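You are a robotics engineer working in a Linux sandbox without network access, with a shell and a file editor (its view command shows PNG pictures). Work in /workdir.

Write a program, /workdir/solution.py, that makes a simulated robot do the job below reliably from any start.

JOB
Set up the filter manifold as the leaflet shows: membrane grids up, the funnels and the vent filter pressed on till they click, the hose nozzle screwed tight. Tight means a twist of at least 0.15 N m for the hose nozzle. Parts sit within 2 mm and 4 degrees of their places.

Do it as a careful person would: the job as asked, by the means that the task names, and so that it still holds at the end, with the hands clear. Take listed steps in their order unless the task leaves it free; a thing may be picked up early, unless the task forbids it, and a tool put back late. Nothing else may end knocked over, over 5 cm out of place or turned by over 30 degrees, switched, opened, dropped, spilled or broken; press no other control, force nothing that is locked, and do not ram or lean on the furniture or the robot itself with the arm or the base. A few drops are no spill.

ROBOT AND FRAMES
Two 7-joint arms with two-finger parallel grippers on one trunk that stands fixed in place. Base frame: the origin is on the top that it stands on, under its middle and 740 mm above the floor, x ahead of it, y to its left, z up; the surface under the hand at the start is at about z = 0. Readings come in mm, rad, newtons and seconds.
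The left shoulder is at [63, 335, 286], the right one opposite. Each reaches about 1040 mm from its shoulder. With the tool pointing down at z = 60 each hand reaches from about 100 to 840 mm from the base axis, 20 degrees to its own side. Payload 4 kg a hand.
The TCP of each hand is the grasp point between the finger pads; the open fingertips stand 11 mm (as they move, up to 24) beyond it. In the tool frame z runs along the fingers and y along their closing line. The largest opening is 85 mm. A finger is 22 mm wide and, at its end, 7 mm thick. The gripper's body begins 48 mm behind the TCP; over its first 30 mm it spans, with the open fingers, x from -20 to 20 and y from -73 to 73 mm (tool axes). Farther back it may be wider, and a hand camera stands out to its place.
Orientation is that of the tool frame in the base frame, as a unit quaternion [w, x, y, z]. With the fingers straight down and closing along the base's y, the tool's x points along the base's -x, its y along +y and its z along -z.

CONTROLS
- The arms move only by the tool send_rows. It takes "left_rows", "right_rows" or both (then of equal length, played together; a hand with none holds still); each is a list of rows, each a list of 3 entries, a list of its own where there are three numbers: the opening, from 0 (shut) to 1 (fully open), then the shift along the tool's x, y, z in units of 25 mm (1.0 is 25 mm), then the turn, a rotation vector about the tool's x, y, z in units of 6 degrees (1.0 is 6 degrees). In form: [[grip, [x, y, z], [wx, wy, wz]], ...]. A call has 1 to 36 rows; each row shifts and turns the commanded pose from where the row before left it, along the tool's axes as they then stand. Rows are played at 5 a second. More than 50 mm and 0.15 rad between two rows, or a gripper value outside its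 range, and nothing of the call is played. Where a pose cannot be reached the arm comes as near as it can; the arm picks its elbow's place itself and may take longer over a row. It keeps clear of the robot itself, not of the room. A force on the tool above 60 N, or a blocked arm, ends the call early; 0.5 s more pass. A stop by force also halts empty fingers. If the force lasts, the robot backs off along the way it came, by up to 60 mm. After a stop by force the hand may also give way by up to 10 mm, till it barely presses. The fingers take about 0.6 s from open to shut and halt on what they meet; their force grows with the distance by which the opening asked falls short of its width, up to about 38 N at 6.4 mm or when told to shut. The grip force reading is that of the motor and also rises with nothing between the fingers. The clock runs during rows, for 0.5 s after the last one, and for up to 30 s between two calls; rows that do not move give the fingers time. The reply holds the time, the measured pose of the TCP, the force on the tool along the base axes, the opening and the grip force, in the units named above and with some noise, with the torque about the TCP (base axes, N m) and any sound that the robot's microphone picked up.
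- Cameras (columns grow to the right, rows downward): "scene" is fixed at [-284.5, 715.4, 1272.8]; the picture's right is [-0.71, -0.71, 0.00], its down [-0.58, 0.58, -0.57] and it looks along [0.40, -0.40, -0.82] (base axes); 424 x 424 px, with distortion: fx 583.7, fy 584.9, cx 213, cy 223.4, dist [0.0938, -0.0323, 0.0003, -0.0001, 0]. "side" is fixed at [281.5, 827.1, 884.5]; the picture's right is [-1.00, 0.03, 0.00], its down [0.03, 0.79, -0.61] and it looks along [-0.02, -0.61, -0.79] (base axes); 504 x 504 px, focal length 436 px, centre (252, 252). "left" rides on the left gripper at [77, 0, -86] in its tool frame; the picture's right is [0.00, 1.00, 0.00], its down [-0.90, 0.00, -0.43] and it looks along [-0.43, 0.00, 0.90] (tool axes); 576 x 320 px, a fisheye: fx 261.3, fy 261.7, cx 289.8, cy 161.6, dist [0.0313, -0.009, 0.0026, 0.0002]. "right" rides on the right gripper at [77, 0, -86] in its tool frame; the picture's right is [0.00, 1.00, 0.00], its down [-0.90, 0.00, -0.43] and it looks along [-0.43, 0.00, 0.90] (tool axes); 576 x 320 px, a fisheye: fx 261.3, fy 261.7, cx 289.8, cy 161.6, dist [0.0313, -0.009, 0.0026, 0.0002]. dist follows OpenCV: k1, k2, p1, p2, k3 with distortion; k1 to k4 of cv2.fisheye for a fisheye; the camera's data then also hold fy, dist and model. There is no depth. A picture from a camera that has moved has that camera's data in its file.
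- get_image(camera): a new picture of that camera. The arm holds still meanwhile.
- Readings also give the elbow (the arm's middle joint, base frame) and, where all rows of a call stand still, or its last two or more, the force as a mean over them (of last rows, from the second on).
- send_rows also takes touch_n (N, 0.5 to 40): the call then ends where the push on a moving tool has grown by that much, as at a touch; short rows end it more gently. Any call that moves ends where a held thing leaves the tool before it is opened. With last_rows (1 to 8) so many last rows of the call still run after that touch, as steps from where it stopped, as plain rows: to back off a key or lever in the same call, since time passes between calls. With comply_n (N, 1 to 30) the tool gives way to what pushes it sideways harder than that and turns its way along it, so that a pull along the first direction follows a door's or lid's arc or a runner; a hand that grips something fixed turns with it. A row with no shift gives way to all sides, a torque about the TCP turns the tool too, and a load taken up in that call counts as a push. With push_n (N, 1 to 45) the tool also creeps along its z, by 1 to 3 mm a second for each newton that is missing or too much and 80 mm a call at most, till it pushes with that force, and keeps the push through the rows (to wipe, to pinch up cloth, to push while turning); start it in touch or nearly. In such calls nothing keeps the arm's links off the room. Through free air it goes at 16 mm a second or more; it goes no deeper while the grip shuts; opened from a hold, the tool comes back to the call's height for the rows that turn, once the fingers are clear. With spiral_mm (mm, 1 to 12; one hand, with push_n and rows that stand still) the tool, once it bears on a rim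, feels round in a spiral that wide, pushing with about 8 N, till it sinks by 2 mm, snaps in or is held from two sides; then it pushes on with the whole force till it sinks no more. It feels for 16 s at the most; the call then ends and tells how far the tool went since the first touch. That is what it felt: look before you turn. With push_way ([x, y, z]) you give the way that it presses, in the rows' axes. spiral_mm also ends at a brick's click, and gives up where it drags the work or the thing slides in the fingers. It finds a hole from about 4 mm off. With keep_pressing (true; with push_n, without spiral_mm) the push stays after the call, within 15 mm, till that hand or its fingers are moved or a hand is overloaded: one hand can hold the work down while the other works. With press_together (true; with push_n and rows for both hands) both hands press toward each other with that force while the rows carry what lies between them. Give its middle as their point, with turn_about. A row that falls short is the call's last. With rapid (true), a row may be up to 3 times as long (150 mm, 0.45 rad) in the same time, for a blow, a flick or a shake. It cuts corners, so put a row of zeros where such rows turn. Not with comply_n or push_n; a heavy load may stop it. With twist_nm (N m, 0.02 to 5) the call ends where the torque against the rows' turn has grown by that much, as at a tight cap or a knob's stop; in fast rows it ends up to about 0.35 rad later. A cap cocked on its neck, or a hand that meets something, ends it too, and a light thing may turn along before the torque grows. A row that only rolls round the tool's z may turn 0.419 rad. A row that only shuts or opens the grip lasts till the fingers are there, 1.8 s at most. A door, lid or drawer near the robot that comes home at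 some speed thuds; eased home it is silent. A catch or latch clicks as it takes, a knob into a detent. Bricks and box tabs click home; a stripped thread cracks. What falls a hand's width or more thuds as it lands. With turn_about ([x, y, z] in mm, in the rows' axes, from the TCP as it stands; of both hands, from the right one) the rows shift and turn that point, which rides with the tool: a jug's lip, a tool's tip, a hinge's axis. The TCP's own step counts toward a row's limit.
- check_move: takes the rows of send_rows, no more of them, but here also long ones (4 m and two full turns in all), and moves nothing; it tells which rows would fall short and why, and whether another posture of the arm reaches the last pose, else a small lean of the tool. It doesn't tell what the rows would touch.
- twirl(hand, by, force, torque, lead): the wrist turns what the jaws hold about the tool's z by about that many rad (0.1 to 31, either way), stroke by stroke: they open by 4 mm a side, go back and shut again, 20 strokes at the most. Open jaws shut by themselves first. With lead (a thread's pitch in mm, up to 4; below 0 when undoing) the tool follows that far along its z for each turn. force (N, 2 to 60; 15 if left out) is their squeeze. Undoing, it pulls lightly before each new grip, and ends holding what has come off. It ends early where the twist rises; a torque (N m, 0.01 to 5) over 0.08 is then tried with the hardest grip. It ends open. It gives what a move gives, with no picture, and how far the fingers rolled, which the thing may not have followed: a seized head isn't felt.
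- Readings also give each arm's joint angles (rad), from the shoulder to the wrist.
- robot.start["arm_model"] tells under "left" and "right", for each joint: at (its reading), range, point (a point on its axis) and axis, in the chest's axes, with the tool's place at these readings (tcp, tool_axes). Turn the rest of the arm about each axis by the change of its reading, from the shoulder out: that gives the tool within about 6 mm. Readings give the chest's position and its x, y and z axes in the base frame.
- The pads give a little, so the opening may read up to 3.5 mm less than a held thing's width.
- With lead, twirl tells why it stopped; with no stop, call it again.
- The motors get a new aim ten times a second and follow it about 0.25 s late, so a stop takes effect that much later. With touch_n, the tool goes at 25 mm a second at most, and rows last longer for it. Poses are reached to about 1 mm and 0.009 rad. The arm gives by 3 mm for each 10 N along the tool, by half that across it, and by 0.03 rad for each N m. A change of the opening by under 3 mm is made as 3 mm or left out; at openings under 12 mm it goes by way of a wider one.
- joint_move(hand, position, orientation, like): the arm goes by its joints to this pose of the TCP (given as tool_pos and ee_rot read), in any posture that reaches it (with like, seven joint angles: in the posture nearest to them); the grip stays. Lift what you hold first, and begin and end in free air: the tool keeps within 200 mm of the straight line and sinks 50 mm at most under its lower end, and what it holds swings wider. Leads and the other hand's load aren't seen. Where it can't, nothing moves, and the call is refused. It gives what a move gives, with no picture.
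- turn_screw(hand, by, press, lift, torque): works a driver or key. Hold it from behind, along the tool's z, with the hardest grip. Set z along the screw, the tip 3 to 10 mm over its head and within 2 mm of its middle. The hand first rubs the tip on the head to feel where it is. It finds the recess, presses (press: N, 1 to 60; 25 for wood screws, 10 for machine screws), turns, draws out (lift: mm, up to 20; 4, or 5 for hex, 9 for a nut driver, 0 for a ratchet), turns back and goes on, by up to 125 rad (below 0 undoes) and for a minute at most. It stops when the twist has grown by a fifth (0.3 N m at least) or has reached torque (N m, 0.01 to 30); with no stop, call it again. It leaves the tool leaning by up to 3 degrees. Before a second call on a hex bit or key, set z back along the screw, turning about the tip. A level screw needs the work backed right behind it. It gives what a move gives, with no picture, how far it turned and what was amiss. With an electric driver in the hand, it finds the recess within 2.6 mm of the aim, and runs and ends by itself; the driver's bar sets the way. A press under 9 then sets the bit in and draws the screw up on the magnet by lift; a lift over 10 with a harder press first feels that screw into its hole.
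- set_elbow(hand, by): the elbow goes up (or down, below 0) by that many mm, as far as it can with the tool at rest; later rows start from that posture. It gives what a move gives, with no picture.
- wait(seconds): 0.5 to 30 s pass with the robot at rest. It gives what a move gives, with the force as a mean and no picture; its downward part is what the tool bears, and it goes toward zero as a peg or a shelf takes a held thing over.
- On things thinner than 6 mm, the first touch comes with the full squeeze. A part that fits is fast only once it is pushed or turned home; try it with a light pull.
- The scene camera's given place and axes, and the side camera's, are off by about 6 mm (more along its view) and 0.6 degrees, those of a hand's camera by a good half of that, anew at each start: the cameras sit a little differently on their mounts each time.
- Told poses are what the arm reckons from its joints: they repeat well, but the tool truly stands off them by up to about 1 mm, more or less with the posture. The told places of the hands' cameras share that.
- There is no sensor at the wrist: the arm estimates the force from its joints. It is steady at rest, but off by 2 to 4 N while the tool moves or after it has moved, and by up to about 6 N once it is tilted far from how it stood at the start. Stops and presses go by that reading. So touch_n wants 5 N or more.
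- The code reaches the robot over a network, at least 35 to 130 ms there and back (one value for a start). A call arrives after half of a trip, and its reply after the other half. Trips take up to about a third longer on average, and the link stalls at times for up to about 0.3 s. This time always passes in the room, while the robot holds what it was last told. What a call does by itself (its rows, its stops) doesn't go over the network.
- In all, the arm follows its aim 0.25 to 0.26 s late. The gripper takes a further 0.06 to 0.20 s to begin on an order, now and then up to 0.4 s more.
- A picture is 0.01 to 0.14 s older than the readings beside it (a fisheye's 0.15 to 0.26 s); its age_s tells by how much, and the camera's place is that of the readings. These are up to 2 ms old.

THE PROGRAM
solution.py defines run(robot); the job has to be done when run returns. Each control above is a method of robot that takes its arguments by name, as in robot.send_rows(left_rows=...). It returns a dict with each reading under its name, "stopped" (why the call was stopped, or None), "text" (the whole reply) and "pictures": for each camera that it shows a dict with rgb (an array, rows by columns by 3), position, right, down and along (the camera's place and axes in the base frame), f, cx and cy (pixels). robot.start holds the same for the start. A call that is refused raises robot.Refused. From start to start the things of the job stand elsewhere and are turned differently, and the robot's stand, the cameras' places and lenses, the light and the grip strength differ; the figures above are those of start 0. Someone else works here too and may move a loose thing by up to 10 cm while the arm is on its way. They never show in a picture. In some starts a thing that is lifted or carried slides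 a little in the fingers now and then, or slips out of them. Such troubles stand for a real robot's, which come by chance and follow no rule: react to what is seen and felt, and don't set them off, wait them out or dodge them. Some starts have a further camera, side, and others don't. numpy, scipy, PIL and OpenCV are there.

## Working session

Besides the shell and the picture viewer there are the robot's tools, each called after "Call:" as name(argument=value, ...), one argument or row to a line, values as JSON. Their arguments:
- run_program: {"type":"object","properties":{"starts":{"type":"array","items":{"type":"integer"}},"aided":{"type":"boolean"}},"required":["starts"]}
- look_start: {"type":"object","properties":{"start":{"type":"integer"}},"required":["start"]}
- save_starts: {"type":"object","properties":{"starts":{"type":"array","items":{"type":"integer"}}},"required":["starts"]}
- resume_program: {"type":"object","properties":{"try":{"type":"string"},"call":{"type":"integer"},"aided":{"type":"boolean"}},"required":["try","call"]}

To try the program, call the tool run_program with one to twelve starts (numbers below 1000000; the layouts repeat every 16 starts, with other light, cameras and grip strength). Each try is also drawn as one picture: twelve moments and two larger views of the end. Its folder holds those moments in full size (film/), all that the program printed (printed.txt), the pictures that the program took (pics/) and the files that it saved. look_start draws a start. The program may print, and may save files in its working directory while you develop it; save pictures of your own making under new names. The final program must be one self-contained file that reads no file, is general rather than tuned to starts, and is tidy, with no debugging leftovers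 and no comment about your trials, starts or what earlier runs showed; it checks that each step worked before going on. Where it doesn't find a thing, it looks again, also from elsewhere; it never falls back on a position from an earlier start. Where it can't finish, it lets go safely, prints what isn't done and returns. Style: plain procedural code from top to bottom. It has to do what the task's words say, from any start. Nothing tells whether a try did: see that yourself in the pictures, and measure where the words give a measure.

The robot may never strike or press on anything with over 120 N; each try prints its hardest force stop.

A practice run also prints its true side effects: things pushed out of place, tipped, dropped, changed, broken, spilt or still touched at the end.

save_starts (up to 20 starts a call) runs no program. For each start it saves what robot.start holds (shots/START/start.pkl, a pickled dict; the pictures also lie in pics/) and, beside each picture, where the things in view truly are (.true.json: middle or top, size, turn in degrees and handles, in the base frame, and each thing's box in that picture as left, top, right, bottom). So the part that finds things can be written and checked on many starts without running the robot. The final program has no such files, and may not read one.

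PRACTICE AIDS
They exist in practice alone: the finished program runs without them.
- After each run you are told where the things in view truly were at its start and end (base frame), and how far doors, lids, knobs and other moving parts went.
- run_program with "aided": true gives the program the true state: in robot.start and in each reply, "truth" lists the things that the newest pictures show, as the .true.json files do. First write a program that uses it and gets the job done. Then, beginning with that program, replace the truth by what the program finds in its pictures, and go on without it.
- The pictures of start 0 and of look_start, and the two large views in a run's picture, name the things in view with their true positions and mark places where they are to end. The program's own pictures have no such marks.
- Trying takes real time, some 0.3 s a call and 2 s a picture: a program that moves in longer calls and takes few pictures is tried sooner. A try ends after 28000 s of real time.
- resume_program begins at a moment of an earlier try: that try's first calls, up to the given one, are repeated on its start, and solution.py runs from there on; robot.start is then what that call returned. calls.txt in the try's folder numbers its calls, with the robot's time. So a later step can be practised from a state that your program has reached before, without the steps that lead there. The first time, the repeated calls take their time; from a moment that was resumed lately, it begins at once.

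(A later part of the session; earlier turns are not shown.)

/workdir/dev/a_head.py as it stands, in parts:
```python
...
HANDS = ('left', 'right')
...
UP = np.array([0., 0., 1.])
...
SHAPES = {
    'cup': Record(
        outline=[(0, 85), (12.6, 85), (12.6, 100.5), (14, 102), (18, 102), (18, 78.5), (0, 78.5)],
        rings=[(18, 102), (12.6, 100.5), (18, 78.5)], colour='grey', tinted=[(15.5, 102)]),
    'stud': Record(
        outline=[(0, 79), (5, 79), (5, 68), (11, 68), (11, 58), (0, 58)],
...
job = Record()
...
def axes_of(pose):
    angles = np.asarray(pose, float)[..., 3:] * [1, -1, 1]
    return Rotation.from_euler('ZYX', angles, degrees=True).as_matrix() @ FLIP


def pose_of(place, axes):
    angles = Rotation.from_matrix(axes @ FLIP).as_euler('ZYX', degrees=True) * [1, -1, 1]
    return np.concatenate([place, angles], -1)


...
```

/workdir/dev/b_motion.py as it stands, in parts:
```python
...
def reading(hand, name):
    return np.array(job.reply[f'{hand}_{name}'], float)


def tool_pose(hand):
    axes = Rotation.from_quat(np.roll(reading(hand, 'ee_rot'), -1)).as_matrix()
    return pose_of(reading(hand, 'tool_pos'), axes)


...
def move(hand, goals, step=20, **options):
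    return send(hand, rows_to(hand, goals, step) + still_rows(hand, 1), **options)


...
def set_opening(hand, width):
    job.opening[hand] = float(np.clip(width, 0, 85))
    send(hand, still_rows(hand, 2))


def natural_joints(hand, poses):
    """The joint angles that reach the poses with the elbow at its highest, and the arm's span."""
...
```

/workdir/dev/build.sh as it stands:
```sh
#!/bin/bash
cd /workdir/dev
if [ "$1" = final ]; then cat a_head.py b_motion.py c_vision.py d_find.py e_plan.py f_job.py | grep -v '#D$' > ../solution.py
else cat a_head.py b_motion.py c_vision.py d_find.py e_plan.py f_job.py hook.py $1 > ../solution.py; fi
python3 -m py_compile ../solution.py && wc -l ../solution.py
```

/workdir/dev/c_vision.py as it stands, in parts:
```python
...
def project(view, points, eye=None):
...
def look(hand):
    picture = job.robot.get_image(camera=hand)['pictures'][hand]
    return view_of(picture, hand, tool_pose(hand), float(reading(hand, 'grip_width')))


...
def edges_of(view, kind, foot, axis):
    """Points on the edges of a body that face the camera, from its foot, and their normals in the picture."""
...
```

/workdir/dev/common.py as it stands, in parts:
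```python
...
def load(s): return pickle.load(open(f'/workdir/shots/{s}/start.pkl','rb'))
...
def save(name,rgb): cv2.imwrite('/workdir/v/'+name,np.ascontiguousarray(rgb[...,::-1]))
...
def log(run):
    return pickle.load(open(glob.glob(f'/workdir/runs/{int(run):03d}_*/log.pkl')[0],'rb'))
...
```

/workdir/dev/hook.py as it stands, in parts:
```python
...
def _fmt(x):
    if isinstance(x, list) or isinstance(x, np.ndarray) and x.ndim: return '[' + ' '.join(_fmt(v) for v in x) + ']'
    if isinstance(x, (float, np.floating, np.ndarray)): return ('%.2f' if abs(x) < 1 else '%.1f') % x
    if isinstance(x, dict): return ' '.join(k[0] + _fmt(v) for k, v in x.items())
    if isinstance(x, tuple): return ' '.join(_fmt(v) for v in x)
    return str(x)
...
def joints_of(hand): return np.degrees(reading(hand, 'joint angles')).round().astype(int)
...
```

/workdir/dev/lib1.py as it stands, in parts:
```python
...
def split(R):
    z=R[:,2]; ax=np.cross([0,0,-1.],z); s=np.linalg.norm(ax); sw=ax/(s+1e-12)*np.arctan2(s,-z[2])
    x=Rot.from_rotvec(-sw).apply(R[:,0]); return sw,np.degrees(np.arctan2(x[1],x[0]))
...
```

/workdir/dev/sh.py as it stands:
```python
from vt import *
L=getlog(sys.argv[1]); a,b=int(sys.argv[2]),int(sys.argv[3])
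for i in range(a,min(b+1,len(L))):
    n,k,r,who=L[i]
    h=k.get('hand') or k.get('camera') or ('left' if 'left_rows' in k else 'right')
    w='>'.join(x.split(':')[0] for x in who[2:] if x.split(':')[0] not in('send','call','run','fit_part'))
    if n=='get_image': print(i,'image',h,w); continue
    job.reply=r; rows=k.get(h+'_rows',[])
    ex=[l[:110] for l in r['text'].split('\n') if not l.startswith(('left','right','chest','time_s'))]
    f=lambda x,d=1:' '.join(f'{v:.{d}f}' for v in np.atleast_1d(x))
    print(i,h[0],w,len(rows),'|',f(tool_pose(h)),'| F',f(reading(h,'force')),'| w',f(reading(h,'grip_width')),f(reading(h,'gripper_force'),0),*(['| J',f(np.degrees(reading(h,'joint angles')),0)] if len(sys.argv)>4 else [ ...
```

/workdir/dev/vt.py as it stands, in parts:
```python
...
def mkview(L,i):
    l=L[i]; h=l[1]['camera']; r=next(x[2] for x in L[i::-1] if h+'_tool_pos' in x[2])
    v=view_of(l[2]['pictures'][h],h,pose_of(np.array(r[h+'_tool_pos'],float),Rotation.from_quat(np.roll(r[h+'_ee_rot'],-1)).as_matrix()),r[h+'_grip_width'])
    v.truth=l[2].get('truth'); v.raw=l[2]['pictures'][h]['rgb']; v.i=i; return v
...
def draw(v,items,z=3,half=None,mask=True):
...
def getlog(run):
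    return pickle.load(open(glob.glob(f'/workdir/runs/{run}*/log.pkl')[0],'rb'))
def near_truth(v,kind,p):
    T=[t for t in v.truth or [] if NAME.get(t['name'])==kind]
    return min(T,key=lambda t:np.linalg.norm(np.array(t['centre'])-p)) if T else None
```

```bash
cd /workdir/dev; python3 sh.py 014_start40 234 280 j | cut -c1-190; cat > t13.py <<'E'
from vt import *
import glob
for d in sorted(glob.glob('/workdir/runs/01[34]*/log.pkl')):
    L=pickle.load(open(d,'rb')); out=[]
    for h in HANDS:
        J=np.degrees([l[2][h+'_joint angles'] for l in L if h+'_joint angles' in l[2]])
        out+= [h[0],np.round(J.min(0)).astype(int),np.round(J.max(0)).astype(int)]
    print(d.split('/')[-2],*out)
print([np.round(np.degrees(j['range'])) for j in L[0][2]['arm_model']['left']['joints']] if 'joints' in L[0][2]['arm_model']['left'] else L[0][2]['arm_model']['left'].keys())
E
python3 t13.py
```

```text
234 r pick_up>travel>park>travel 31 | 170.4 -619.6 330.0 -69.9 -0.0 0.0 | F 1.4 -1.8 0.5 | w 38.8 0 | J -140 25 -98 100 25 84 -32
235 r pick_up>travel>park>travel>raise_elbow 0 | 170.5 -619.4 329.7 -69.8 -0.0 -0.2 | F 0.5 0.2 0.9 | w 38.8 0 | J -143 11 -85 100 12 79 -14
236 r pick_up>travel>park>travel>move 2 | 170.3 -620.4 330.4 -70.3 -0.0 0.0 | F 1.0 -0.7 0.5 | w 38.8 0 | J -142 12 -84 100 12 79 -14
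237 l pick_up>travel 11 | 288.1 576.7 299.9 0.0 -16.0 0.1 | F -0.9 0.4 0.5 | w 52.4 0 | J 88 -32 99 96 34 96 7
238 l pick_up>travel>raise_elbow 0 | 288.3 576.6 300.0 0.0 -16.0 0.1 | F -1.8 -0.7 -0.2 | w 52.4 0 | J 100 -19 127 96 22 88 24
239 l pick_up>travel>move 7 | 251.0 575.8 100.5 0.0 -16.0 0.1 | F -1.5 0.3 0.7 | w 52.4 0 | J 105 -34 138 120 39 55 7
240 image left pick_up>look
241 l pick_up>move 12 | 252.0 574.9 45.4 -0.2 -16.1 -0.5 | F -0.4 0.1 0.4 | w 52.4 0 | J 109 -41 144 122 46 48 1
242 l pick_up>settle>move 2 | 251.0 576.0 45.7 0.0 -16.0 0.1 | F -1.1 0.2 0.6 | w 52.4 0 | J 110 -41 144 122 46 48 0
243 l pick_up>settle>move 2 | 251.0 575.9 45.5 0.0 -16.0 0.1 | F -1.2 0.2 0.6 | w 52.4 0 | J 110 -41 144 122 46 48 0
244 l pick_up>settle>move 2 | 251.0 574.9 45.6 0.0 -16.0 0.1 | F -1.0 0.2 1.4 | w 52.4 0 | J 110 -41 144 122 46 48 0
245 l pick_up>settle>move 2 | 251.0 574.9 45.6 0.0 -16.0 0.1 | F -0.9 0.2 1.5 | w 52.4 0 | J 110 -41 144 122 46 48 0
246 l pick_up>settle>move 2 | 250.9 576.0 45.4 0.0 -16.0 0.1 | F -1.0 0.4 0.9 | w 52.4 0 | J 110 -41 144 122 46 48 0
247 l pick_up>settle>move 2 | 250.9 575.9 45.4 0.0 -16.0 0.1 | F -1.0 0.4 0.9 | w 52.4 0 | J 110 -41 144 122 46 48 0
248 l pick_up>set_opening 2 | 250.7 575.4 45.7 0.0 -16.0 0.0 | F -0.5 0.3 1.3 | w 36.0 30 | J 110 -41 144 122 46 48 0
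249 l pick_up>nudge>move 8 | 250.7 574.9 101.2 -0.1 -16.0 -0.0 | F -0.2 -0.1 1.1 | w 36.0 30 | J 105 -34 138 120 39 55 7
250 l line_up>travel 14 | 251.4 236.0 299.8 -59.9 -15.9 -0.0 | F -1.4 0.4 0.0 | w 36.0 30 | J 121 22 111 113 -7 85 55
251 l line_up>travel>raise_elbow 0 | 251.9 236.6 299.9 -59.8 -15.8 0.1 | F -1.4 0.6 0.6 | w 36.0 30 | J 134 10 113 113 1 83 39
252 l line_up>travel>move 6 | 231.3 269.3 162.1 -60.1 -16.0 0.1 | F -2.4 -0.9 0.1 | w 36.0 30 | J 149 -16 109 135 25 58 2
253 image left line_up>look
254 l line_up>move 2 | 231.5 269.0 143.6 -59.6 -15.4 0.2 | F -2.1 0.5 1.2 | w 36.0 30 | J 153 -19 112 137 28 54 -3
255 l line_up>settle>move 4 | 231.5 269.6 121.9 -60.1 -15.3 0.1 | F -1.0 -0.6 0.8 | w 37.9 30 | J 158 -24 117 139 34 51 -9
256 l line_up>settle>move 2 | 231.4 269.6 121.9 -60.1 -15.3 0.1 | F -1.0 -0.7 0.9 | w 37.9 30 | J 158 -24 117 139 34 51 -9
257 l line_up>settle>move 2 | 231.5 269.6 121.9 -60.1 -15.3 0.1 | F -0.9 -0.6 0.8 | w 37.9 31 | J 158 -24 117 139 34 51 -9
258 l line_up>settle>move 2 | 231.5 269.6 121.9 -60.1 -15.3 0.1 | F -0.9 -0.6 0.8 | w 37.9 31 | J 158 -24 117 139 34 51 -9
259 l line_up>settle>move 2 | 232.1 268.7 122.3 -60.1 -14.9 -0.2 | F -1.9 0.9 -0.2 | w 37.9 31 | J 157 -24 116 139 34 51 -8
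260 l line_up>settle>move 2 | 231.0 268.5 122.2 -60.1 -15.3 0.1 | F 0.8 0.8 -0.7 | w 37.9 31 | J 158 -24 117 139 34 51 -9
261 l insert>lower_onto>move 13 | 231.4 270.0 116.3 -60.1 -15.5 0.1 | F -2.3 0.2 1.5 | w 37.9 31 | J 159 -25 118 140 36 50 -10 stopped in row 6 (left hand): the force on the tool changed by 
262 l insert 3 | 230.9 270.5 103.5 -60.2 -15.5 -0.9 | F -0.7 1.4 1.4 | w 37.9 31 | J 162 -28 120 140 39 49 -13 the left tool went since the first touch: [-0.2, 0.7, -12.3] heard: snap stoppe
263 l let_go>set_opening 2 | 230.9 270.5 103.4 -60.2 -15.5 -0.9 | F -1.5 0.8 0.3 | w 49.6 0 | J 162 -28 120 140 39 49 -13
264 l let_go>nudge>move 7 | 230.0 270.3 158.0 -60.2 -15.6 -0.6 | F -1.8 -0.4 0.8 | w 49.6 0 | J 147 -18 107 136 26 58 1
265 image left check_seat>look
266 l pick_up>travel 17 | 360.2 477.9 300.6 30.1 0.1 0.2 | F -1.4 -0.4 0.7 | w 49.6 0 | J 83 -19 92 105 20 76 -26
267 l pick_up>travel>move 7 | 359.8 476.7 95.3 30.0 -0.2 -0.2 | F -1.4 -0.7 2.0 | w 49.6 0 | J 109 -36 122 126 46 43 -48
268 image left pick_up>look
269 l pick_up>move 12 | 361.1 478.6 41.0 30.1 -0.1 0.3 | F -0.4 0.6 0.2 | w 49.6 0 | J 117 -42 133 128 58 36 -58
270 l pick_up>settle>move 2 | 359.9 477.7 41.0 29.7 0.4 -0.1 | F -0.8 -1.0 1.8 | w 49.6 0 | J 116 -41 133 129 58 35 -58
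271 l pick_up>settle>move 2 | 361.5 477.9 39.8 30.1 -0.3 -0.2 | F -0.3 -0.3 1.1 | w 49.6 0 | J 116 -42 132 128 57 36 -58
272 l pick_up>settle>move 2 | 360.9 477.9 40.7 30.1 -0.3 -0.2 | F -0.3 -0.8 0.8 | w 49.6 0 | J 116 -42 132 128 57 36 -58
273 l pick_up>set_opening 2 | 360.3 478.1 41.8 30.1 -0.1 0.3 | F 0.0 0.9 2.7 | w 26.7 30 | J 117 -41 133 128 58 36 -58
274 l pick_up>nudge>move 8 | 360.4 478.6 96.4 30.1 -0.1 0.3 | F -0.8 -0.4 -0.4 | w 26.7 31 | J 110 -36 122 126 46 43 -49
275 l line_up>travel 29 | 254.8 26.1 301.0 -135.2 -0.3 0.1 | F -1.1 0.0 0.3 | w 26.7 31 | J 175 -24 96 100 25 78 51
276 l line_up>travel>raise_elbow 0 | 254.7 26.6 301.1 -135.0 -0.3 0.2 | F -1.2 0.7 0.1 | w 26.7 31 | J 175 -22 98 101 23 77 54
277 l line_up>travel>move 5 | 258.0 28.1 279.5 -135.0 -0.3 0.2 | F -0.8 -0.2 -0.1 | w 26.7 30 | J 175 -31 90 103 32 78 43
278 l line_up>travel 5 | 246.3 31.0 299.6 -105.3 -0.1 -0.1 | F -1.1 1.5 0.9 | w 26.7 31 | J 173 -22 96 102 23 77 23
279 l line_up>travel>raise_elbow 0 | 246.0 31.7 299.5 -105.4 -0.1 -0.1 | F -0.7 -0.7 1.6 | w 26.7 30 | J 174 -18 101 102 18 75 28
280 l line_up>travel>move 5 | 247.9 32.1 264.8 -104.8 0.1 -0.1 | F -1.7 0.3 1.7 | w 26.7 31 | J 175 -26 96 107 27 72 17
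013_start32 l [  -8  -58   -8   87  -40   29 -115] [174  43 156 141  54 112 162] r [-154  -45 -158   58  -51   27 -118] [ 23  32  31 134  31  93 151]
013_start41 l [  -3  -55  -12   48  -39   19 -115] [116  46  80 140  45 110 136] r [-162  -56 -157   62  -51   19 -139] [ 68  36  50 142  38 104 150]
014_start33 l [  -6  -43  -13   39  -39   18 -116] [109  55  82 141  36 104 136] r [-153  -54 -164   56  -44   29 -153] [ 12  44  45 137  56  97 151]
014_start34 l [ -53  -58  -87   52  -47   32 -125] [170  53 152 141  46 113 140] r [-154  -52 -156   58  -76   32 -119] [ 27  47  34 125  43 102 152]
014_start35 l [  -6  -44  -27   44  -38   22 -114] [114  59  81 139  37  93 145] r [ -38  -41  -59   52  -46   26 -150] [109  56 134 140  54 101 120]
014_start36 l [ -53  -47  -57   50  -52   20 -116] [107  57  80 136  41 101 144] r [-164  -60 -154   50  -58   17 -120] [ 40  42  48 136  39  97 151]
014_start37 l [ -43  -44  -16   67  -49   26 -134] [120  45 150 140  65 105 140] r [ -33  -17  -61   49   -1   14 -155] [ 66  52  72 139  38  92 130]
014_start38 l [ -59  -48 -110   56  -36   26 -128] [ 91  56 134 139  62 102 142] r [-153  -45 -158   58  -48   23 -116] [ 12  48  27 138  54 101 150]
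014_start39 l [ -51  -20  -43   56  -39   19 -146] [125  54 100 140  39  92 144] r [ -20  -36  -56   61   -2   19 -153] [ 74  42  80 132  37  91 132]
014_start40 l [ -28  -61  -37   69  -45   24 -112] [176  45 144 140  58 117 158] r [-152  -42 -155   75  -41   31 -119] [  4  47  19 136  42 101 152]
dict_keys(['at', 'range', 'point', 'axis', 'slides', 'tcp', 'tool_axes'])
```

```bash
cd /workdir/dev; cat > x_jm.py <<'E'

def swing_to(hand, pose):
    like = np.radians(natural_joints(hand, pose)[0])
    quaternion = np.roll(Rotation.from_matrix(axes_of(pose)).as_quat(), 1)
    t = job.reply['time_s']
    try:
        job.reply = job.robot.joint_move(hand=hand, position=pose[:3].tolist(), orientation=quaternion.tolist(), like=like.tolist())
    except job.robot.Refused as e:
        print('refused', e)
    print(hand, _fmt(np.degrees(like)), joints_of(hand), _fmt(tool_pose(hand)), job.reply['time_s'] - t, [l for l in job.reply['text'].split('\n') if not l.startswith(('left', 'right', 'chest', 'time_s', 'truth'))])

def _run(robot):
    vars(job).update(robot=robot, reply=robot.start, busy='right', clicked=False, things=[], stands=[], refused=[],
                     opening={'left': 40, 'right': 54}, mount={hand: np.zeros(6) for hand in HANDS}, lost_at=np.zeros(3))
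    print(joints_of('left'), joints_of('right'))
    swing_to('left', tool_pose('left'))
    swing_to('right', tool_pose('right'))
    def pose(y, side, roll):
        z = np.array([0, -side, 0.]); x = np.array([np.sin(np.radians(roll)), 0, np.cos(np.radians(roll))])
        return pose_of(np.array([380, y, 360.]), np.stack([x, np.cross(z, x), z], 1))
    swing_to('left', pose(20, 1, 45))
    set_opening('left', 40)
    swing_to('right', pose(-100, -1, -45))
    set_opening('right', 54)
    look('right'); look('left'); robot.get_image(camera='scene')
    for y in (-50, -30, -20, -10, 0, 10):
        print(move('right', pose(y, -1, -45), 5, touch_n=10), _fmt(tool_pose('right')), _fmt(tool_pose('left')), joints_of('right'), joints_of('left'), [l for l in job.reply['text'].split('\n') if not l.startswith(('left', 'right', 'chest', 'time_s', 'truth'))])
    look('right'); robot.get_image(camera='scene')
    move('right', pose(-100, -1, -45))
    swing_to('right', np.array([300, -250, 330, 0, 0, 0.]))
    swing_to('left', np.array([170, 620, 330, 70, 0, 0.]))
E
./build.sh x_jm.py
```

```text
1202 ../solution.py
```

Call:
resume_program(
  try="014_start40",
  call=266,
  aided=true,
)

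```text
start 40: the program ran to its end; ended at 534 s after 20 calls; force stops 0; side effects: none; picture: runs/015_start40/film.png
truly, at the start (base frame, mm): steel manifold middle [236.0, 109.0, 51.0], turned -87.0 degrees; rubber bung middle [295.0, 379.0, 15.0], turned -75.0 degrees; rubber bung middle [174.0, 358.0, 15.0], turned -91.0 degrees; rubber bung middle [361.0, 479.0, 15.0], turned -73.0 degrees; filter base middle [361.0, 380.0, 28.0], turned -90.0 degrees; filter base middle [361.0, 315.0, 28.0], turned -90.0 degrees; filter base middle [361.0, 250.0, 28.0], turned -90.0 degrees; membrane disc middle [423.0, -143.0, 25.0], turned -70.0 degrees; membrane disc middle [445.0, -204.0, 25.0], turned -70.0 degrees; membrane disc middle [467.0, -265.0, 25.0], turned -70.0 degrees; filter funnel middle [227.0, -154.0, 34.0], turned -84.0 degrees; filter funnel middle [276.0, -248.0, 34.0], turned -60.0 degrees; filter funnel middle [191.0, -335.0, 34.0], turned -100.0 degrees; vent filter middle [247.0, 576.0, 28.0], turned -92.0 degrees; hose nozzle middle [363.0, -69.0, 21.0], turned -64.0 degrees; membrane rest middle [445.0, -204.0, 11.0], turned -70.0 degrees
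truly, at the end (base frame, mm): steel manifold middle [236.0, 109.0, 51.0], turned -87.0 degrees; rubber bung middle [295.0, 379.0, 15.0], turned -75.0 degrees; rubber bung middle [174.0, 358.0, 15.0], turned -91.0 degrees; rubber bung middle [361.0, 479.0, 15.0], turned -73.0 degrees; filter base middle [361.0, 380.0, 28.0], turned -90.0 degrees; filter base middle [361.0, 315.0, 28.0], turned -90.0 degrees; filter base middle [361.0, 250.0, 28.0], turned -90.0 degrees; membrane disc middle [423.0, -143.0, 25.0], turned -70.0 degrees; membrane disc middle [445.0, -204.0, 25.0], turned -70.0 degrees; membrane disc middle [467.0, -265.0, 25.0], turned -70.0 degrees; filter funnel middle [227.0, -154.0, 34.0], turned -84.0 degrees; filter funnel middle [276.0, -248.0, 34.0], turned -60.0 degrees; filter funnel middle [191.0, -335.0, 34.0], turned -100.0 degrees; vent filter middle [229.0, 274.0, 86.0], turned -152.0 degrees; hose nozzle middle [243.0, -56.0, 89.0], turned 58.0 degrees; vent block middle [247.0, 576.0, 9.0], turned -92.0 degrees
[ 83 -19  92 105  20  76 -26] [-142   11  -84  100   12   79  -14]
left [-26.0 4.8 0.00 102.9 0.24 72.3 -4.2] [-25   5   1 103   0  72  -4] [360.0 477.9 300.6 30.0 -0.02 0.36] 5.5 []
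right [-69.2 0.54 -0.00 101.8 -0.00 77.7 -1.1] [-86   1 -17 101   1  78  -1] [170.2 -620.4 330.7 -70.0 -0.06 -0.32] 4.599999999999966 []
left [0.09 29.4 -0.00 129.4 -90.1 90.0 113.8] [ -1  29  -1 129 -90  89 114] [380.1 19.4 360.0 0.17 44.9 -90.0] 6.699999999999989 []
right [-14.0 30.0 -0.00 127.7 -77.1 95.2 -156.7] [ -15   30   -1  128  -77   95 -156] [379.9 -100.5 359.6 -179.8 45.0 -90.4] 8.599999999999966 []
None [379.6 -50.4 359.9 179.9 45.1 -89.8] [380.1 19.5 359.9 0.17 44.9 -90.0] [  -8   29   -3  129  -85   90 -157] [ -1  29  -1 130 -90  89 114] []
None [380.0 -29.6 360.3 179.9 45.1 -89.8] [380.1 19.4 359.9 0.17 44.9 -90.0] [  -5   29   -5  129  -88   88 -157] [ -1  29  -1 130 -90  89 114] []
None [380.0 -19.7 360.3 179.9 45.1 -89.8] [380.1 19.4 359.9 0.17 44.9 -90.0] [  -4   29   -5  129  -89   87 -157] [ -1  29  -1 130 -90  89 114] []
None [380.5 -9.6 359.5 -179.7 44.6 -90.3] [380.1 19.5 359.9 0.17 44.9 -90.0] [  -3   30   -6  129  -91   87 -155] [ -1  29  -1 130 -90  89 114] []
None [379.6 -0.70 360.7 179.5 45.2 -89.8] [380.1 19.5 359.9 0.17 44.9 -90.0] [  -2   29   -7  129  -93   85 -156] [ -1  29  -1 130 -90  89 114] []
None [379.5 10.1 359.2 179.9 45.0 -89.7] [380.1 19.4 359.9 0.17 44.9 -90.0] [   0   30   -7  129  -94   84 -156] [ -1  29  -1 130 -90  89 114] []
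right [18.4 -7.4 0.00 109.2 -0.00 78.2 -18.4] [ 17  -7  -1 109   0  78 -18] [300.1 -250.4 330.3 0.00 -0.11 0.00] 7.7999999999999545 []
left [-69.2 0.48 0.00 101.9 0.00 77.6 -0.77] [-58   0  12 102   0  78   0] [169.7 619.5 329.5 70.0 0.03 -0.16] 6.5 []
calls 21 pics 5 cpu 0
```

```bash
cd /workdir/runs/015_start40; ls pics; cd /workdir/dev; python3 - <<'E'
from PIL import Image
import glob
f=sorted(glob.glob('/workdir/runs/015_start40/pics/*.png')); print(f)
ims=[Image.open(x) for x in f[-5:]]
W=Image.new('RGB',(1728,744))
W.paste(ims[0],(0,0));W.paste(ims[1],(576,0));W.paste(ims[3],(1152,0));W.paste(ims[2],(0,320));W.paste(ims[4],(424,320)); W.save('/workdir/v/a.png')
E
```

```text
315_right.json
315_right.png
316_left.json
316_left.png
317_scene.json
317_scene.png
324_right.json
324_right.png
325_scene.json
325_scene.png
['/workdir/runs/015_start40/pics/315_right.png', '/workdir/runs/015_start40/pics/316_left.png', '/workdir/runs/015_start40/pics/317_scene.png', '/workdir/runs/015_start40/pics/324_right.png', '/workdir/runs/015_start40/pics/325_scene.png']
```

View /workdir/v/a.png

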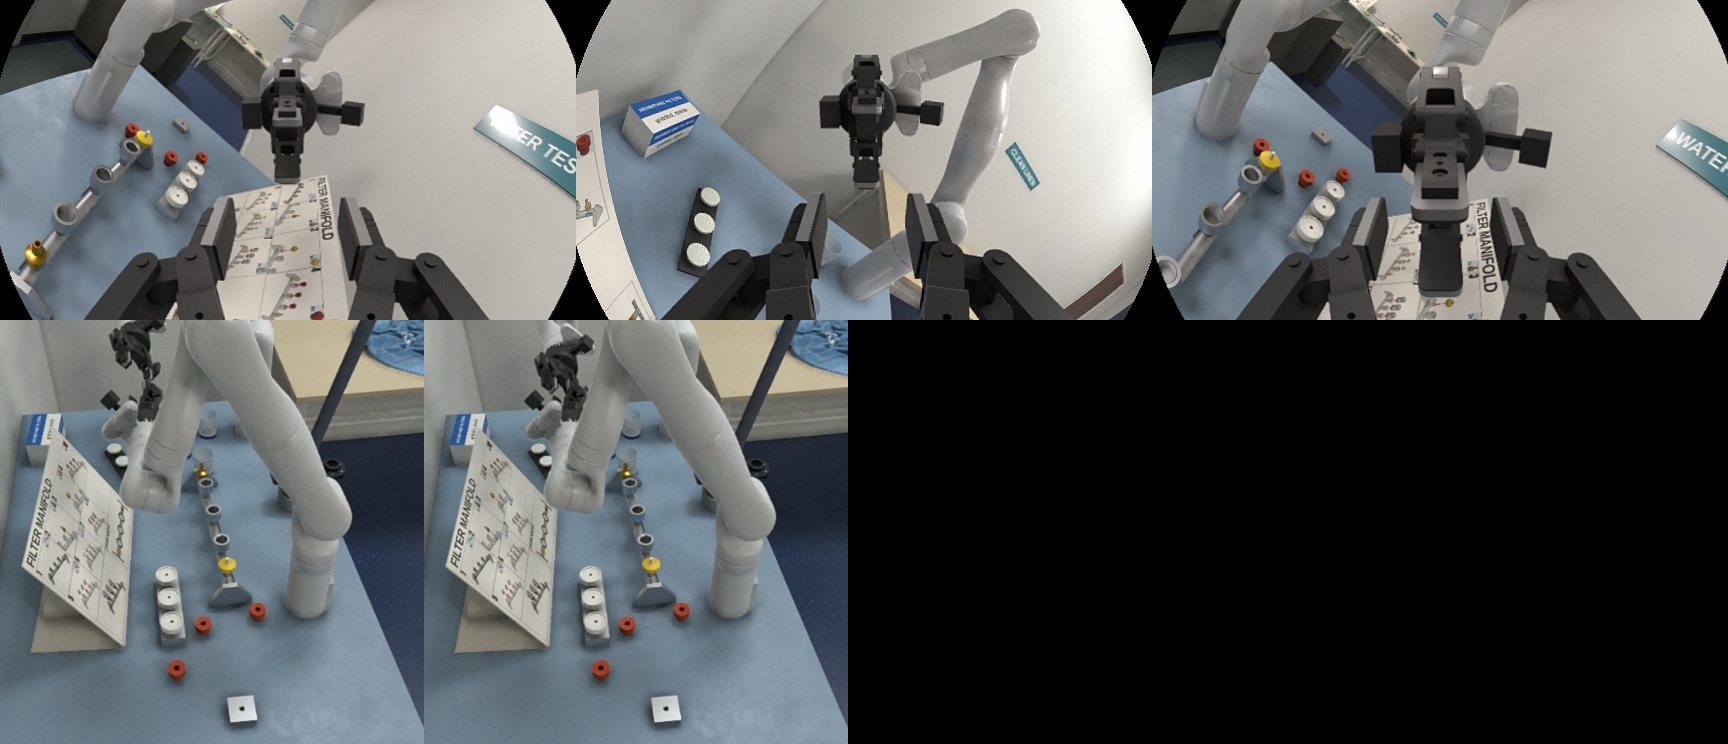

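```bash
cd /workdir/dev; sed -n '/hose nozzle -165/,/vent filter 165/p' ../runs/014_start33/said.txt | cut -c1-170; python3 - <<'E'
from vt import *
for run,a,b in (('014_start33',66,90),('014_start35',70,100)):
  L=getlog(run)
  for i in range(a,b):
    n,k,r,who=L[i]
    if n!='send_rows': continue
    job.reply=r; h='left'
    print(i,len(k['left_rows']),'tw' if 'twist_nm' in k else '  ',tool_pose(h).round(1),reading(h,'force'),reading(h,'moment'),reading(h,'grip_width'),(r['stopped'] or '')[:90].split(':')[-1])
E
```

```text
  54 hose nozzle -165 left 8.0 300.0 1.7 t 93.8
  57   sight hose nozzle [332.0 -251.5 -0.01] [-0.02 0.47 -0.01] 0.74 0.89 err [1.0 -0.50 -0.00] tilt 0 0
  60   shut 27.9 33.7 [1.2 -0.40 -0.90]
  64   hold [-0.66 -0.12 0.00] [0.14 0.05 0.02] 0.70 0.84 27.9 err [0.40 0.50 0.10] tilt 0 0
  64   support stud [-0.26 0.33 -0.00] 0.86 0.99
  68   lowered [-0.29 -0.01 0.29 -0.02 0.01 0.01] [0.40 1.2 0.80] True False
  87   screwed 0123
  90   seat [-0.38 0.66 0.60] 1.2 0.89 err [0.50 1.4 -4.4] tilt 1 0
  90 vent filter 165 left -24.0 15.0 2.5 t 162.7
66 2    [ 226.7 -248.6  110.8  -60.     8.5   -0. ] [ 0.5 -1.2 -0.2] [0.08 0.13 0.26] 27.9 
67 10    [ 226.4 -248.4  100.9  -60.     8.5   -0. ] [0.9 0.  0.6] [0.   0.19 0.12] 27.9  the force on the tool changed by as much as was asked; the c
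68 7 tw [ 226.8 -248.2  100.9  -70.     8.6   -0.1] [-1.  -3.7 -1.8] [0.29 0.09 0.27] 27.9 
69 7    [ 228.  -248.3  100.8 -104.8    8.6   -0.1] [-1.  -3.4 -0.9] [ 0.17 -0.14  0.26] 27.9 
70 2    [ 228.  -248.3  100.8 -104.8    8.6   -0.1] [ 0.2 -0.6  0.1] [0.16 0.11 0.31] 37.1 
71 8    [ 226.5 -248.1  101.1  -60.3    8.2    0.3] [ 1.5 -1.   0.1] [0.11 0.39 0.23] 37.1 
72 2    [ 227.  -248.6  100.9  -59.8    8.4   -0.2] [ 1.3 -0.6 -0.2] [0.22 0.06 0.14] 37.1 
73 2    [ 226.4 -248.6  100.7  -59.9    8.4   -0.3] [-0.6 -1.1  0. ] [0.05 0.19 0.03] 27.9 
74 7 tw [ 226.4 -248.6  100.7  -62.2    8.4   -0.3] [ 0.1 -1.  -0.2] [-0.01  0.02  0.08] 27.9  the torque grew by the amount asked; the commanded pose is n
75 8    [ 227.9 -248.4  100.5 -104.8    8.4   -0.1] [0.9 0.3 0.9] [0.   0.18 0.1 ] 27.9 
76 2    [ 227.9 -248.4  100.5 -104.8    8.4   -0.1] [0.8 0.3 0.7] [0.04 0.2  0.1 ] 37.1 
77 8    [ 226.8 -248.   101.5  -59.9    8.6   -0.4] [ 1.7 -0.8 -0.8] [0.07 0.34 0.03] 37.1 
78 2    [ 226.  -248.2  100.3  -60.1    8.8    0.4] [ 1.3 -0.6  0.1] [0.25 0.23 0.15] 37.1 
79 2    [ 225.9 -248.2  101.1  -60.1    8.8    0.4] [ 0.   1.1 -1.3] [ 0.13 -0.02  0.03] 27.9 
80 7 tw [ 226.2 -248.2  101.1  -62.5    8.3    0.3] [-0.3  0.4  0. ] [ 0.1  -0.06  0.03] 27.9  the torque grew by the amount asked; the commanded pose is n
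81 8    [ 227.9 -248.2  100.9 -105.2    8.4    0.2] [ 0.   0.  -0.4] [0.05 0.11 0.11] 27.9 
82 2    [ 227.9 -248.1  100.9 -105.2    8.4    0.2] [-0.1  0.2 -0.4] [0.04 0.12 0.13] 37.1 
83 8    [ 226.1 -248.4  101.3  -60.1    8.7   -0.4] [ 0.5 -0.6  0.5] [0.15 0.12 0.06] 37.1 
84 2    [ 227.1 -247.8  100.3  -59.7    8.    -0.2] [ 1.2 -0.7  0.3] [ 0.06  0.2  -0.03] 37.1 
85 2    [ 226.2 -248.3  100.6  -59.7    8.    -0.3] [-1.9 -1.4  1. ] [ 0.02  0.27 -0.05] 27.9 
86 7 tw [ 226.4 -248.   100.5  -68.3    8.5   -0.1] [ 0.  -0.1  0.7] [0.18 0.29 0.07] 27.9  the torque grew by the amount asked; the commanded pose is n
87 2    [ 226.4 -248.   100.5  -68.3    8.5   -0.1] [ 0.8 -0.2  0. ] [ 0.17  0.17 -0.03] 39.1 
88 7    [ 226.8 -248.5  156.2  -68.3    8.5   -0.1] [ 1.8 -0.4  0.4] [ 0.24  0.24 -0.02] 39.1 
70 3    [ 213.8 -249.4  132.5  -74.8   16.1   -0.7] [3.1 1.7 0.1] [-0.46  0.5  -0.18] 28.1 
71 4    [ 213.6 -249.3  111.8  -74.8   15.7   -0.5] [-0.4 -0.4 -0.7] [-0.09 -0.15  0.17] 28.1 
72 10    [ 212.9 -249.4  101.9  -75.3   15.7   -0.4] [1.7 0.4 2.2] [-0.14  0.15 -0.1 ] 28.1  the force on the tool changed by as much as was asked; the c
73 7 tw [ 213.6 -249.1  101.6  -85.1   16.1   -0.4] [0.  0.4 1.2] [-0.01 -0.19  0.1 ] 28.1  the torque grew by the amount asked; the commanded pose is n
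74 7    [ 216.1 -249.9  101.7 -120.4   15.9   -0.5] [ 0.   1.3 -2. ] [-0.08  0.24  0.  ] 28.1 
75 2    [ 216.7 -250.   102.2 -120.3   15.9   -0.5] [0.6 0.  0.4] [0.13 0.14 0.05] 37.1 
76 8    [ 212.9 -248.8  102.   -74.9   16.    -0.8] [ 1.7 -1.1 -0.1] [ 0.14  0.01 -0.14] 37.1 
77 2    [ 213.3 -248.9  101.1  -75.4   15.9   -0.3] [1.  1.1 1.8] [-0.17  0.04 -0.09] 37.1 
78 2    [ 212.8 -248.9  101.2  -75.4   15.9   -0.3] [1.  0.6 3. ] [-0.04  0.03 -0.09] 27.5 
79 7 tw [ 213.6 -249.   101.2  -85.3   15.6   -0.3] [1.7 1.6 2.2] [0.22 0.08 0.05] 27.5 
80 6    [ 216.5 -249.2  101.4 -120.5   16.1   -0.6] [-0.1  3.  -2.9] [-0.21  0.12  0.01] 27.5 
81 2    [ 216.5 -249.3  101.5 -120.6   16.1   -0.6] [ 0.3 -0.5  1.3] [-0.18  0.08  0.02] 36.8 
82 8    [ 213.1 -249.8  103.9  -75.1   16.2   -0.9] [2.4 0.5 1.1] [ 0.02  0.15 -0.11] 37.1 
83 2    [ 213.2 -248.8  101.5  -75.3   16.    -0.2] [ 2.5 -0.7  1. ] [0.15 0.18 0.04] 37.1 
84 2    [ 213.  -248.9  101.7  -75.3   16.    -0.2] [ 2.6 -1.3  1.2] [0.18 0.29 0.  ] 27.5 
85 7 tw [ 213.8 -249.   101.8  -85.2   15.8   -0.4] [1.  2.1 2.6] [ 0.29 -0.01  0.09] 27.5 
86 7    [ 216.4 -249.9  101.6 -120.2   15.6   -0.6] [0.  3.1 1.2] [-0.07 -0.15 -0.07] 27.5 
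87 2    [ 216.7 -250.6  101.4 -120.2   16.1   -0.4] [-0.4  0.3  0.8] [-0.17 -0.36  0.02] 36.8 
88 8    [ 213.  -248.6  102.   -75.3   15.8   -0.5] [ 0.2 -0.5  3. ] [ 0.12 -0.17  0.14] 36.8 
89 2    [ 212.9 -249.5  102.2  -75.3   15.8   -0.5] [-0.4 -0.2  3.7] [ 0.12 -0.21  0.1 ] 36.8 
90 2    [ 213.2 -249.4  102.3  -75.3   15.8   -0.5] [1.  0.2 2.9] [ 0.04 -0.16  0.07] 27.5 
91 7 tw [ 213.7 -249.1  101.9  -84.9   15.8   -0.6] [1.  1.7 1. ] [-0.3  -0.06  0.09] 27.5 
92 7    [ 216.4 -249.9  101.8 -120.4   15.9   -0.7] [-1.7  0.3  0. ] [-0.03 -0.04  0.09] 27.5 
93 2    [ 217.1 -250.1  101.6 -120.5   15.9   -0.6] [1.7 0.7 0.4] [-0.18 -0.01  0.15] 36.8 
94 8    [ 212.7 -249.3  102.   -75.1   16.4   -0.9] [1.9 0.1 1.3] [-0.03  0.17  0.07] 36.8 
95 2    [ 212.9 -249.3  101.8  -75.2   15.8   -0.7] [1.7 0.  1.4] [-0.07  0.12  0.09] 36.8 
96 2    [ 213.  -249.5  102.2  -75.3   15.7   -0.1] [ 1.7 -3.   2.2] [ 0.05 -0.03  0.08] 27.5 
97 7 tw [ 213.9 -249.1  102.4  -85.3   16.    -0.7] [2.  1.2 1.7] [-0.22  0.03  0.02] 27.5 
98 6    [ 216.1 -249.7  102.1 -120.3   16.2   -0.4] [ 1.1 -3.2  2.6] [0.01 0.11 0.01] 27.5 
99 2    [ 216.  -249.2  101.3 -120.4   15.7   -0.5] [1.4 1.5 0.8] [-0.15  0.21 -0.02] 36.8 
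```

```bash
cd /workdir/dev; python3 - <<'E'
from vt import *
for d in sorted(glob.glob('/workdir/runs/01[34]*/log.pkl')):
  L=pickle.load(open(d,'rb')); out=[]; prev=None
  for i,(n,k,r,who) in enumerate(L):
    if n!='send_rows': continue
    h='left' if 'left_rows' in k else 'right'
    w=[x.split(':')[0] for x in who]
    if ('screw_home' in w or (out and 'screw_home' in prev[1])) and 'set_opening' in w and k[h+'_rows'][0][0]>0:
        out.append(prev[0][h+'_moment'][2]-r[h+'_moment'][2])
    prev=r,w
  print(d.split('/')[-2],' '.join('%d'%round(100*x) for x in out))
E
```

```text
013_start32 -3 4 -1 -4 0 2 0 7 0 -4 -3 1 4 1 -2 2 2 -2 0 -4 -3 -4 -1 2 25 24 -26
013_start41 -1 3 21 2 10 11 1 5 -3 5 18 4 -16 2 -1 3 -1 -2 0 3 3 12 -2 35 -8 4 -5
014_start33 -5 0 -2 10
014_start34 23 -5 -1 10 -1 -1 -17 -8 -2 15 28 -3 2 -1 -7 -1 -2 8 2 -19 -12 -1 9 17 14 10 -5
014_start35 -5 -1 -9 -6 3 5 -2 17 1 4 6 14 -1 0 6 9 4 10 4 -1 10 -1 -2 33 12 22 -7
014_start36 
014_start37 16 1 -3 0 -2 0 3 9 1 11 -3 6 -8 -25 6 0 1 3 3 -6 -4 -5 8 33 19 12 -14
014_start38 1 -1 4 1 2 3 -2 1 0 -2 -3 6 2 1 3 -9 3 4 -5 -7 11 2 1 31 24 29 -10
014_start39 0 3 4 -7 2 6 -2 5 -2 7 7 -4 4 2 -1 -8 3 2 2 -1 1 3 2 22 16 8 -15
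014_start40 5 0 4 5 -3 4 -4 12 2 -1 4 -2 1 0 -3 -3 -2 11 7 -2 -1 6 4 21 16 14 -21
```

```bash
cd /workdir/dev; cat >> vt.py <<'E'
import re
def set_mount(run):
    l=open(glob.glob(f'/workdir/runs/{run}*/said.txt')[0]).read().split('manifold')[1].split('\n')[0]
    n=[float(x) for x in re.findall(r'-?\d+\.?\d*',l)]
    job.manifold=np.array(n[:3]); job.mount={'left':np.array(n[3:9]),'right':np.array(n[9:15])}; job.leaflet=np.array(n[15:18])
def said(run,word):
    return [(int(l[:4])-1,l) for l in open(glob.glob(f'/workdir/runs/{run}*/said.txt')[0]) if word in l]
E
cat > t14.py <<'E'
from vt import *
kind=sys.argv[1]; ims=[]
for run in sys.argv[2:]:
    L=getlog(run); set_mount(run); cur=None; seen=set()
    for i,l in said(run,''):
        if l[5]!=' ': cur=l
        if ' hold ' in l and kind in cur and len(seen)<1:
            seen.add(cur)
            v=mkview(L,i); t=near_truth(v,kind,v.pose[:3]); H=max(z for r,z in SHAPES[kind].outline)
            f=np.array(t['centre'])-H/2*UP
            a=draw(v,[(kind,f,UP)],z=4,half=170,mask=False); 
            c=np.rint((project(v,f+edges_of(v,kind,f,UP)[0]).mean(0)+.5)*4-.5).astype(int)
            b=np.pad(cv2.resize(v.raw,None,fx=4,fy=4,interpolation=cv2.INTER_CUBIC),((170,170),(170,170),(0,0)))[c[1]:c[1]+340,c[0]:c[0]+340]
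            ims.append(np.vstack([b,a])); print(l.strip())
from PIL import Image
Image.fromarray(np.hstack(ims)).save('/workdir/v/a.png')
E
python3 t14.py "vent filter" 014_start33 014_start38 014_start39 014_start40; cp ../v/a.png ../v/b.png;  python3 t14.py membrane 014_start33 014_start38 014_start39 014_start40
```

```text
102   hold [-4.2 -0.21 4.0] [0.13 -0.01 -0.06] 0.48 0.71 35.4 err [1.6 5.5 -2.1] tilt 0 1
255   hold [-0.86 -0.04 0.01] [-0.03 0.02 0.01] 0.26 0.41 36.0 err [-0.80 1.4 -0.10] tilt 0 4
246   hold [-2.4 0.35 2.0] [0.34 0.02 -0.10] 0.41 0.65 35.5 err [-2.2 -2.4 -0.40] tilt 0 1
254   hold [-1.3 0.34 2.1] [0.73 0.11 -0.20] 0.55 0.86 36.0 err [-1.7 1.6 -1.4] tilt 1 1
247   hold [1.0 -0.02 -0.93] [-0.49 0.00 0.00] 0.52 0.80 39.4 err [0.40 -0.20 0.70] tilt 1 2
403   hold [-0.06 0.21 -1.0] [0.02 -0.07 0.00] 0.74 0.96 40.0 err [0.20 0.00 0.80] tilt 0 2
398   hold [-0.34 0.22 -0.99] [-0.46 0.04 0.00] 0.59 0.84 40.0 err [-1.5 -0.20 1.3] tilt 0 0
442   hold [-0.16 -0.20 -0.96] [-0.57 0.01 0.00] 0.66 0.89 40.0 err [1.2 0.00 1.0] tilt 1 1
```

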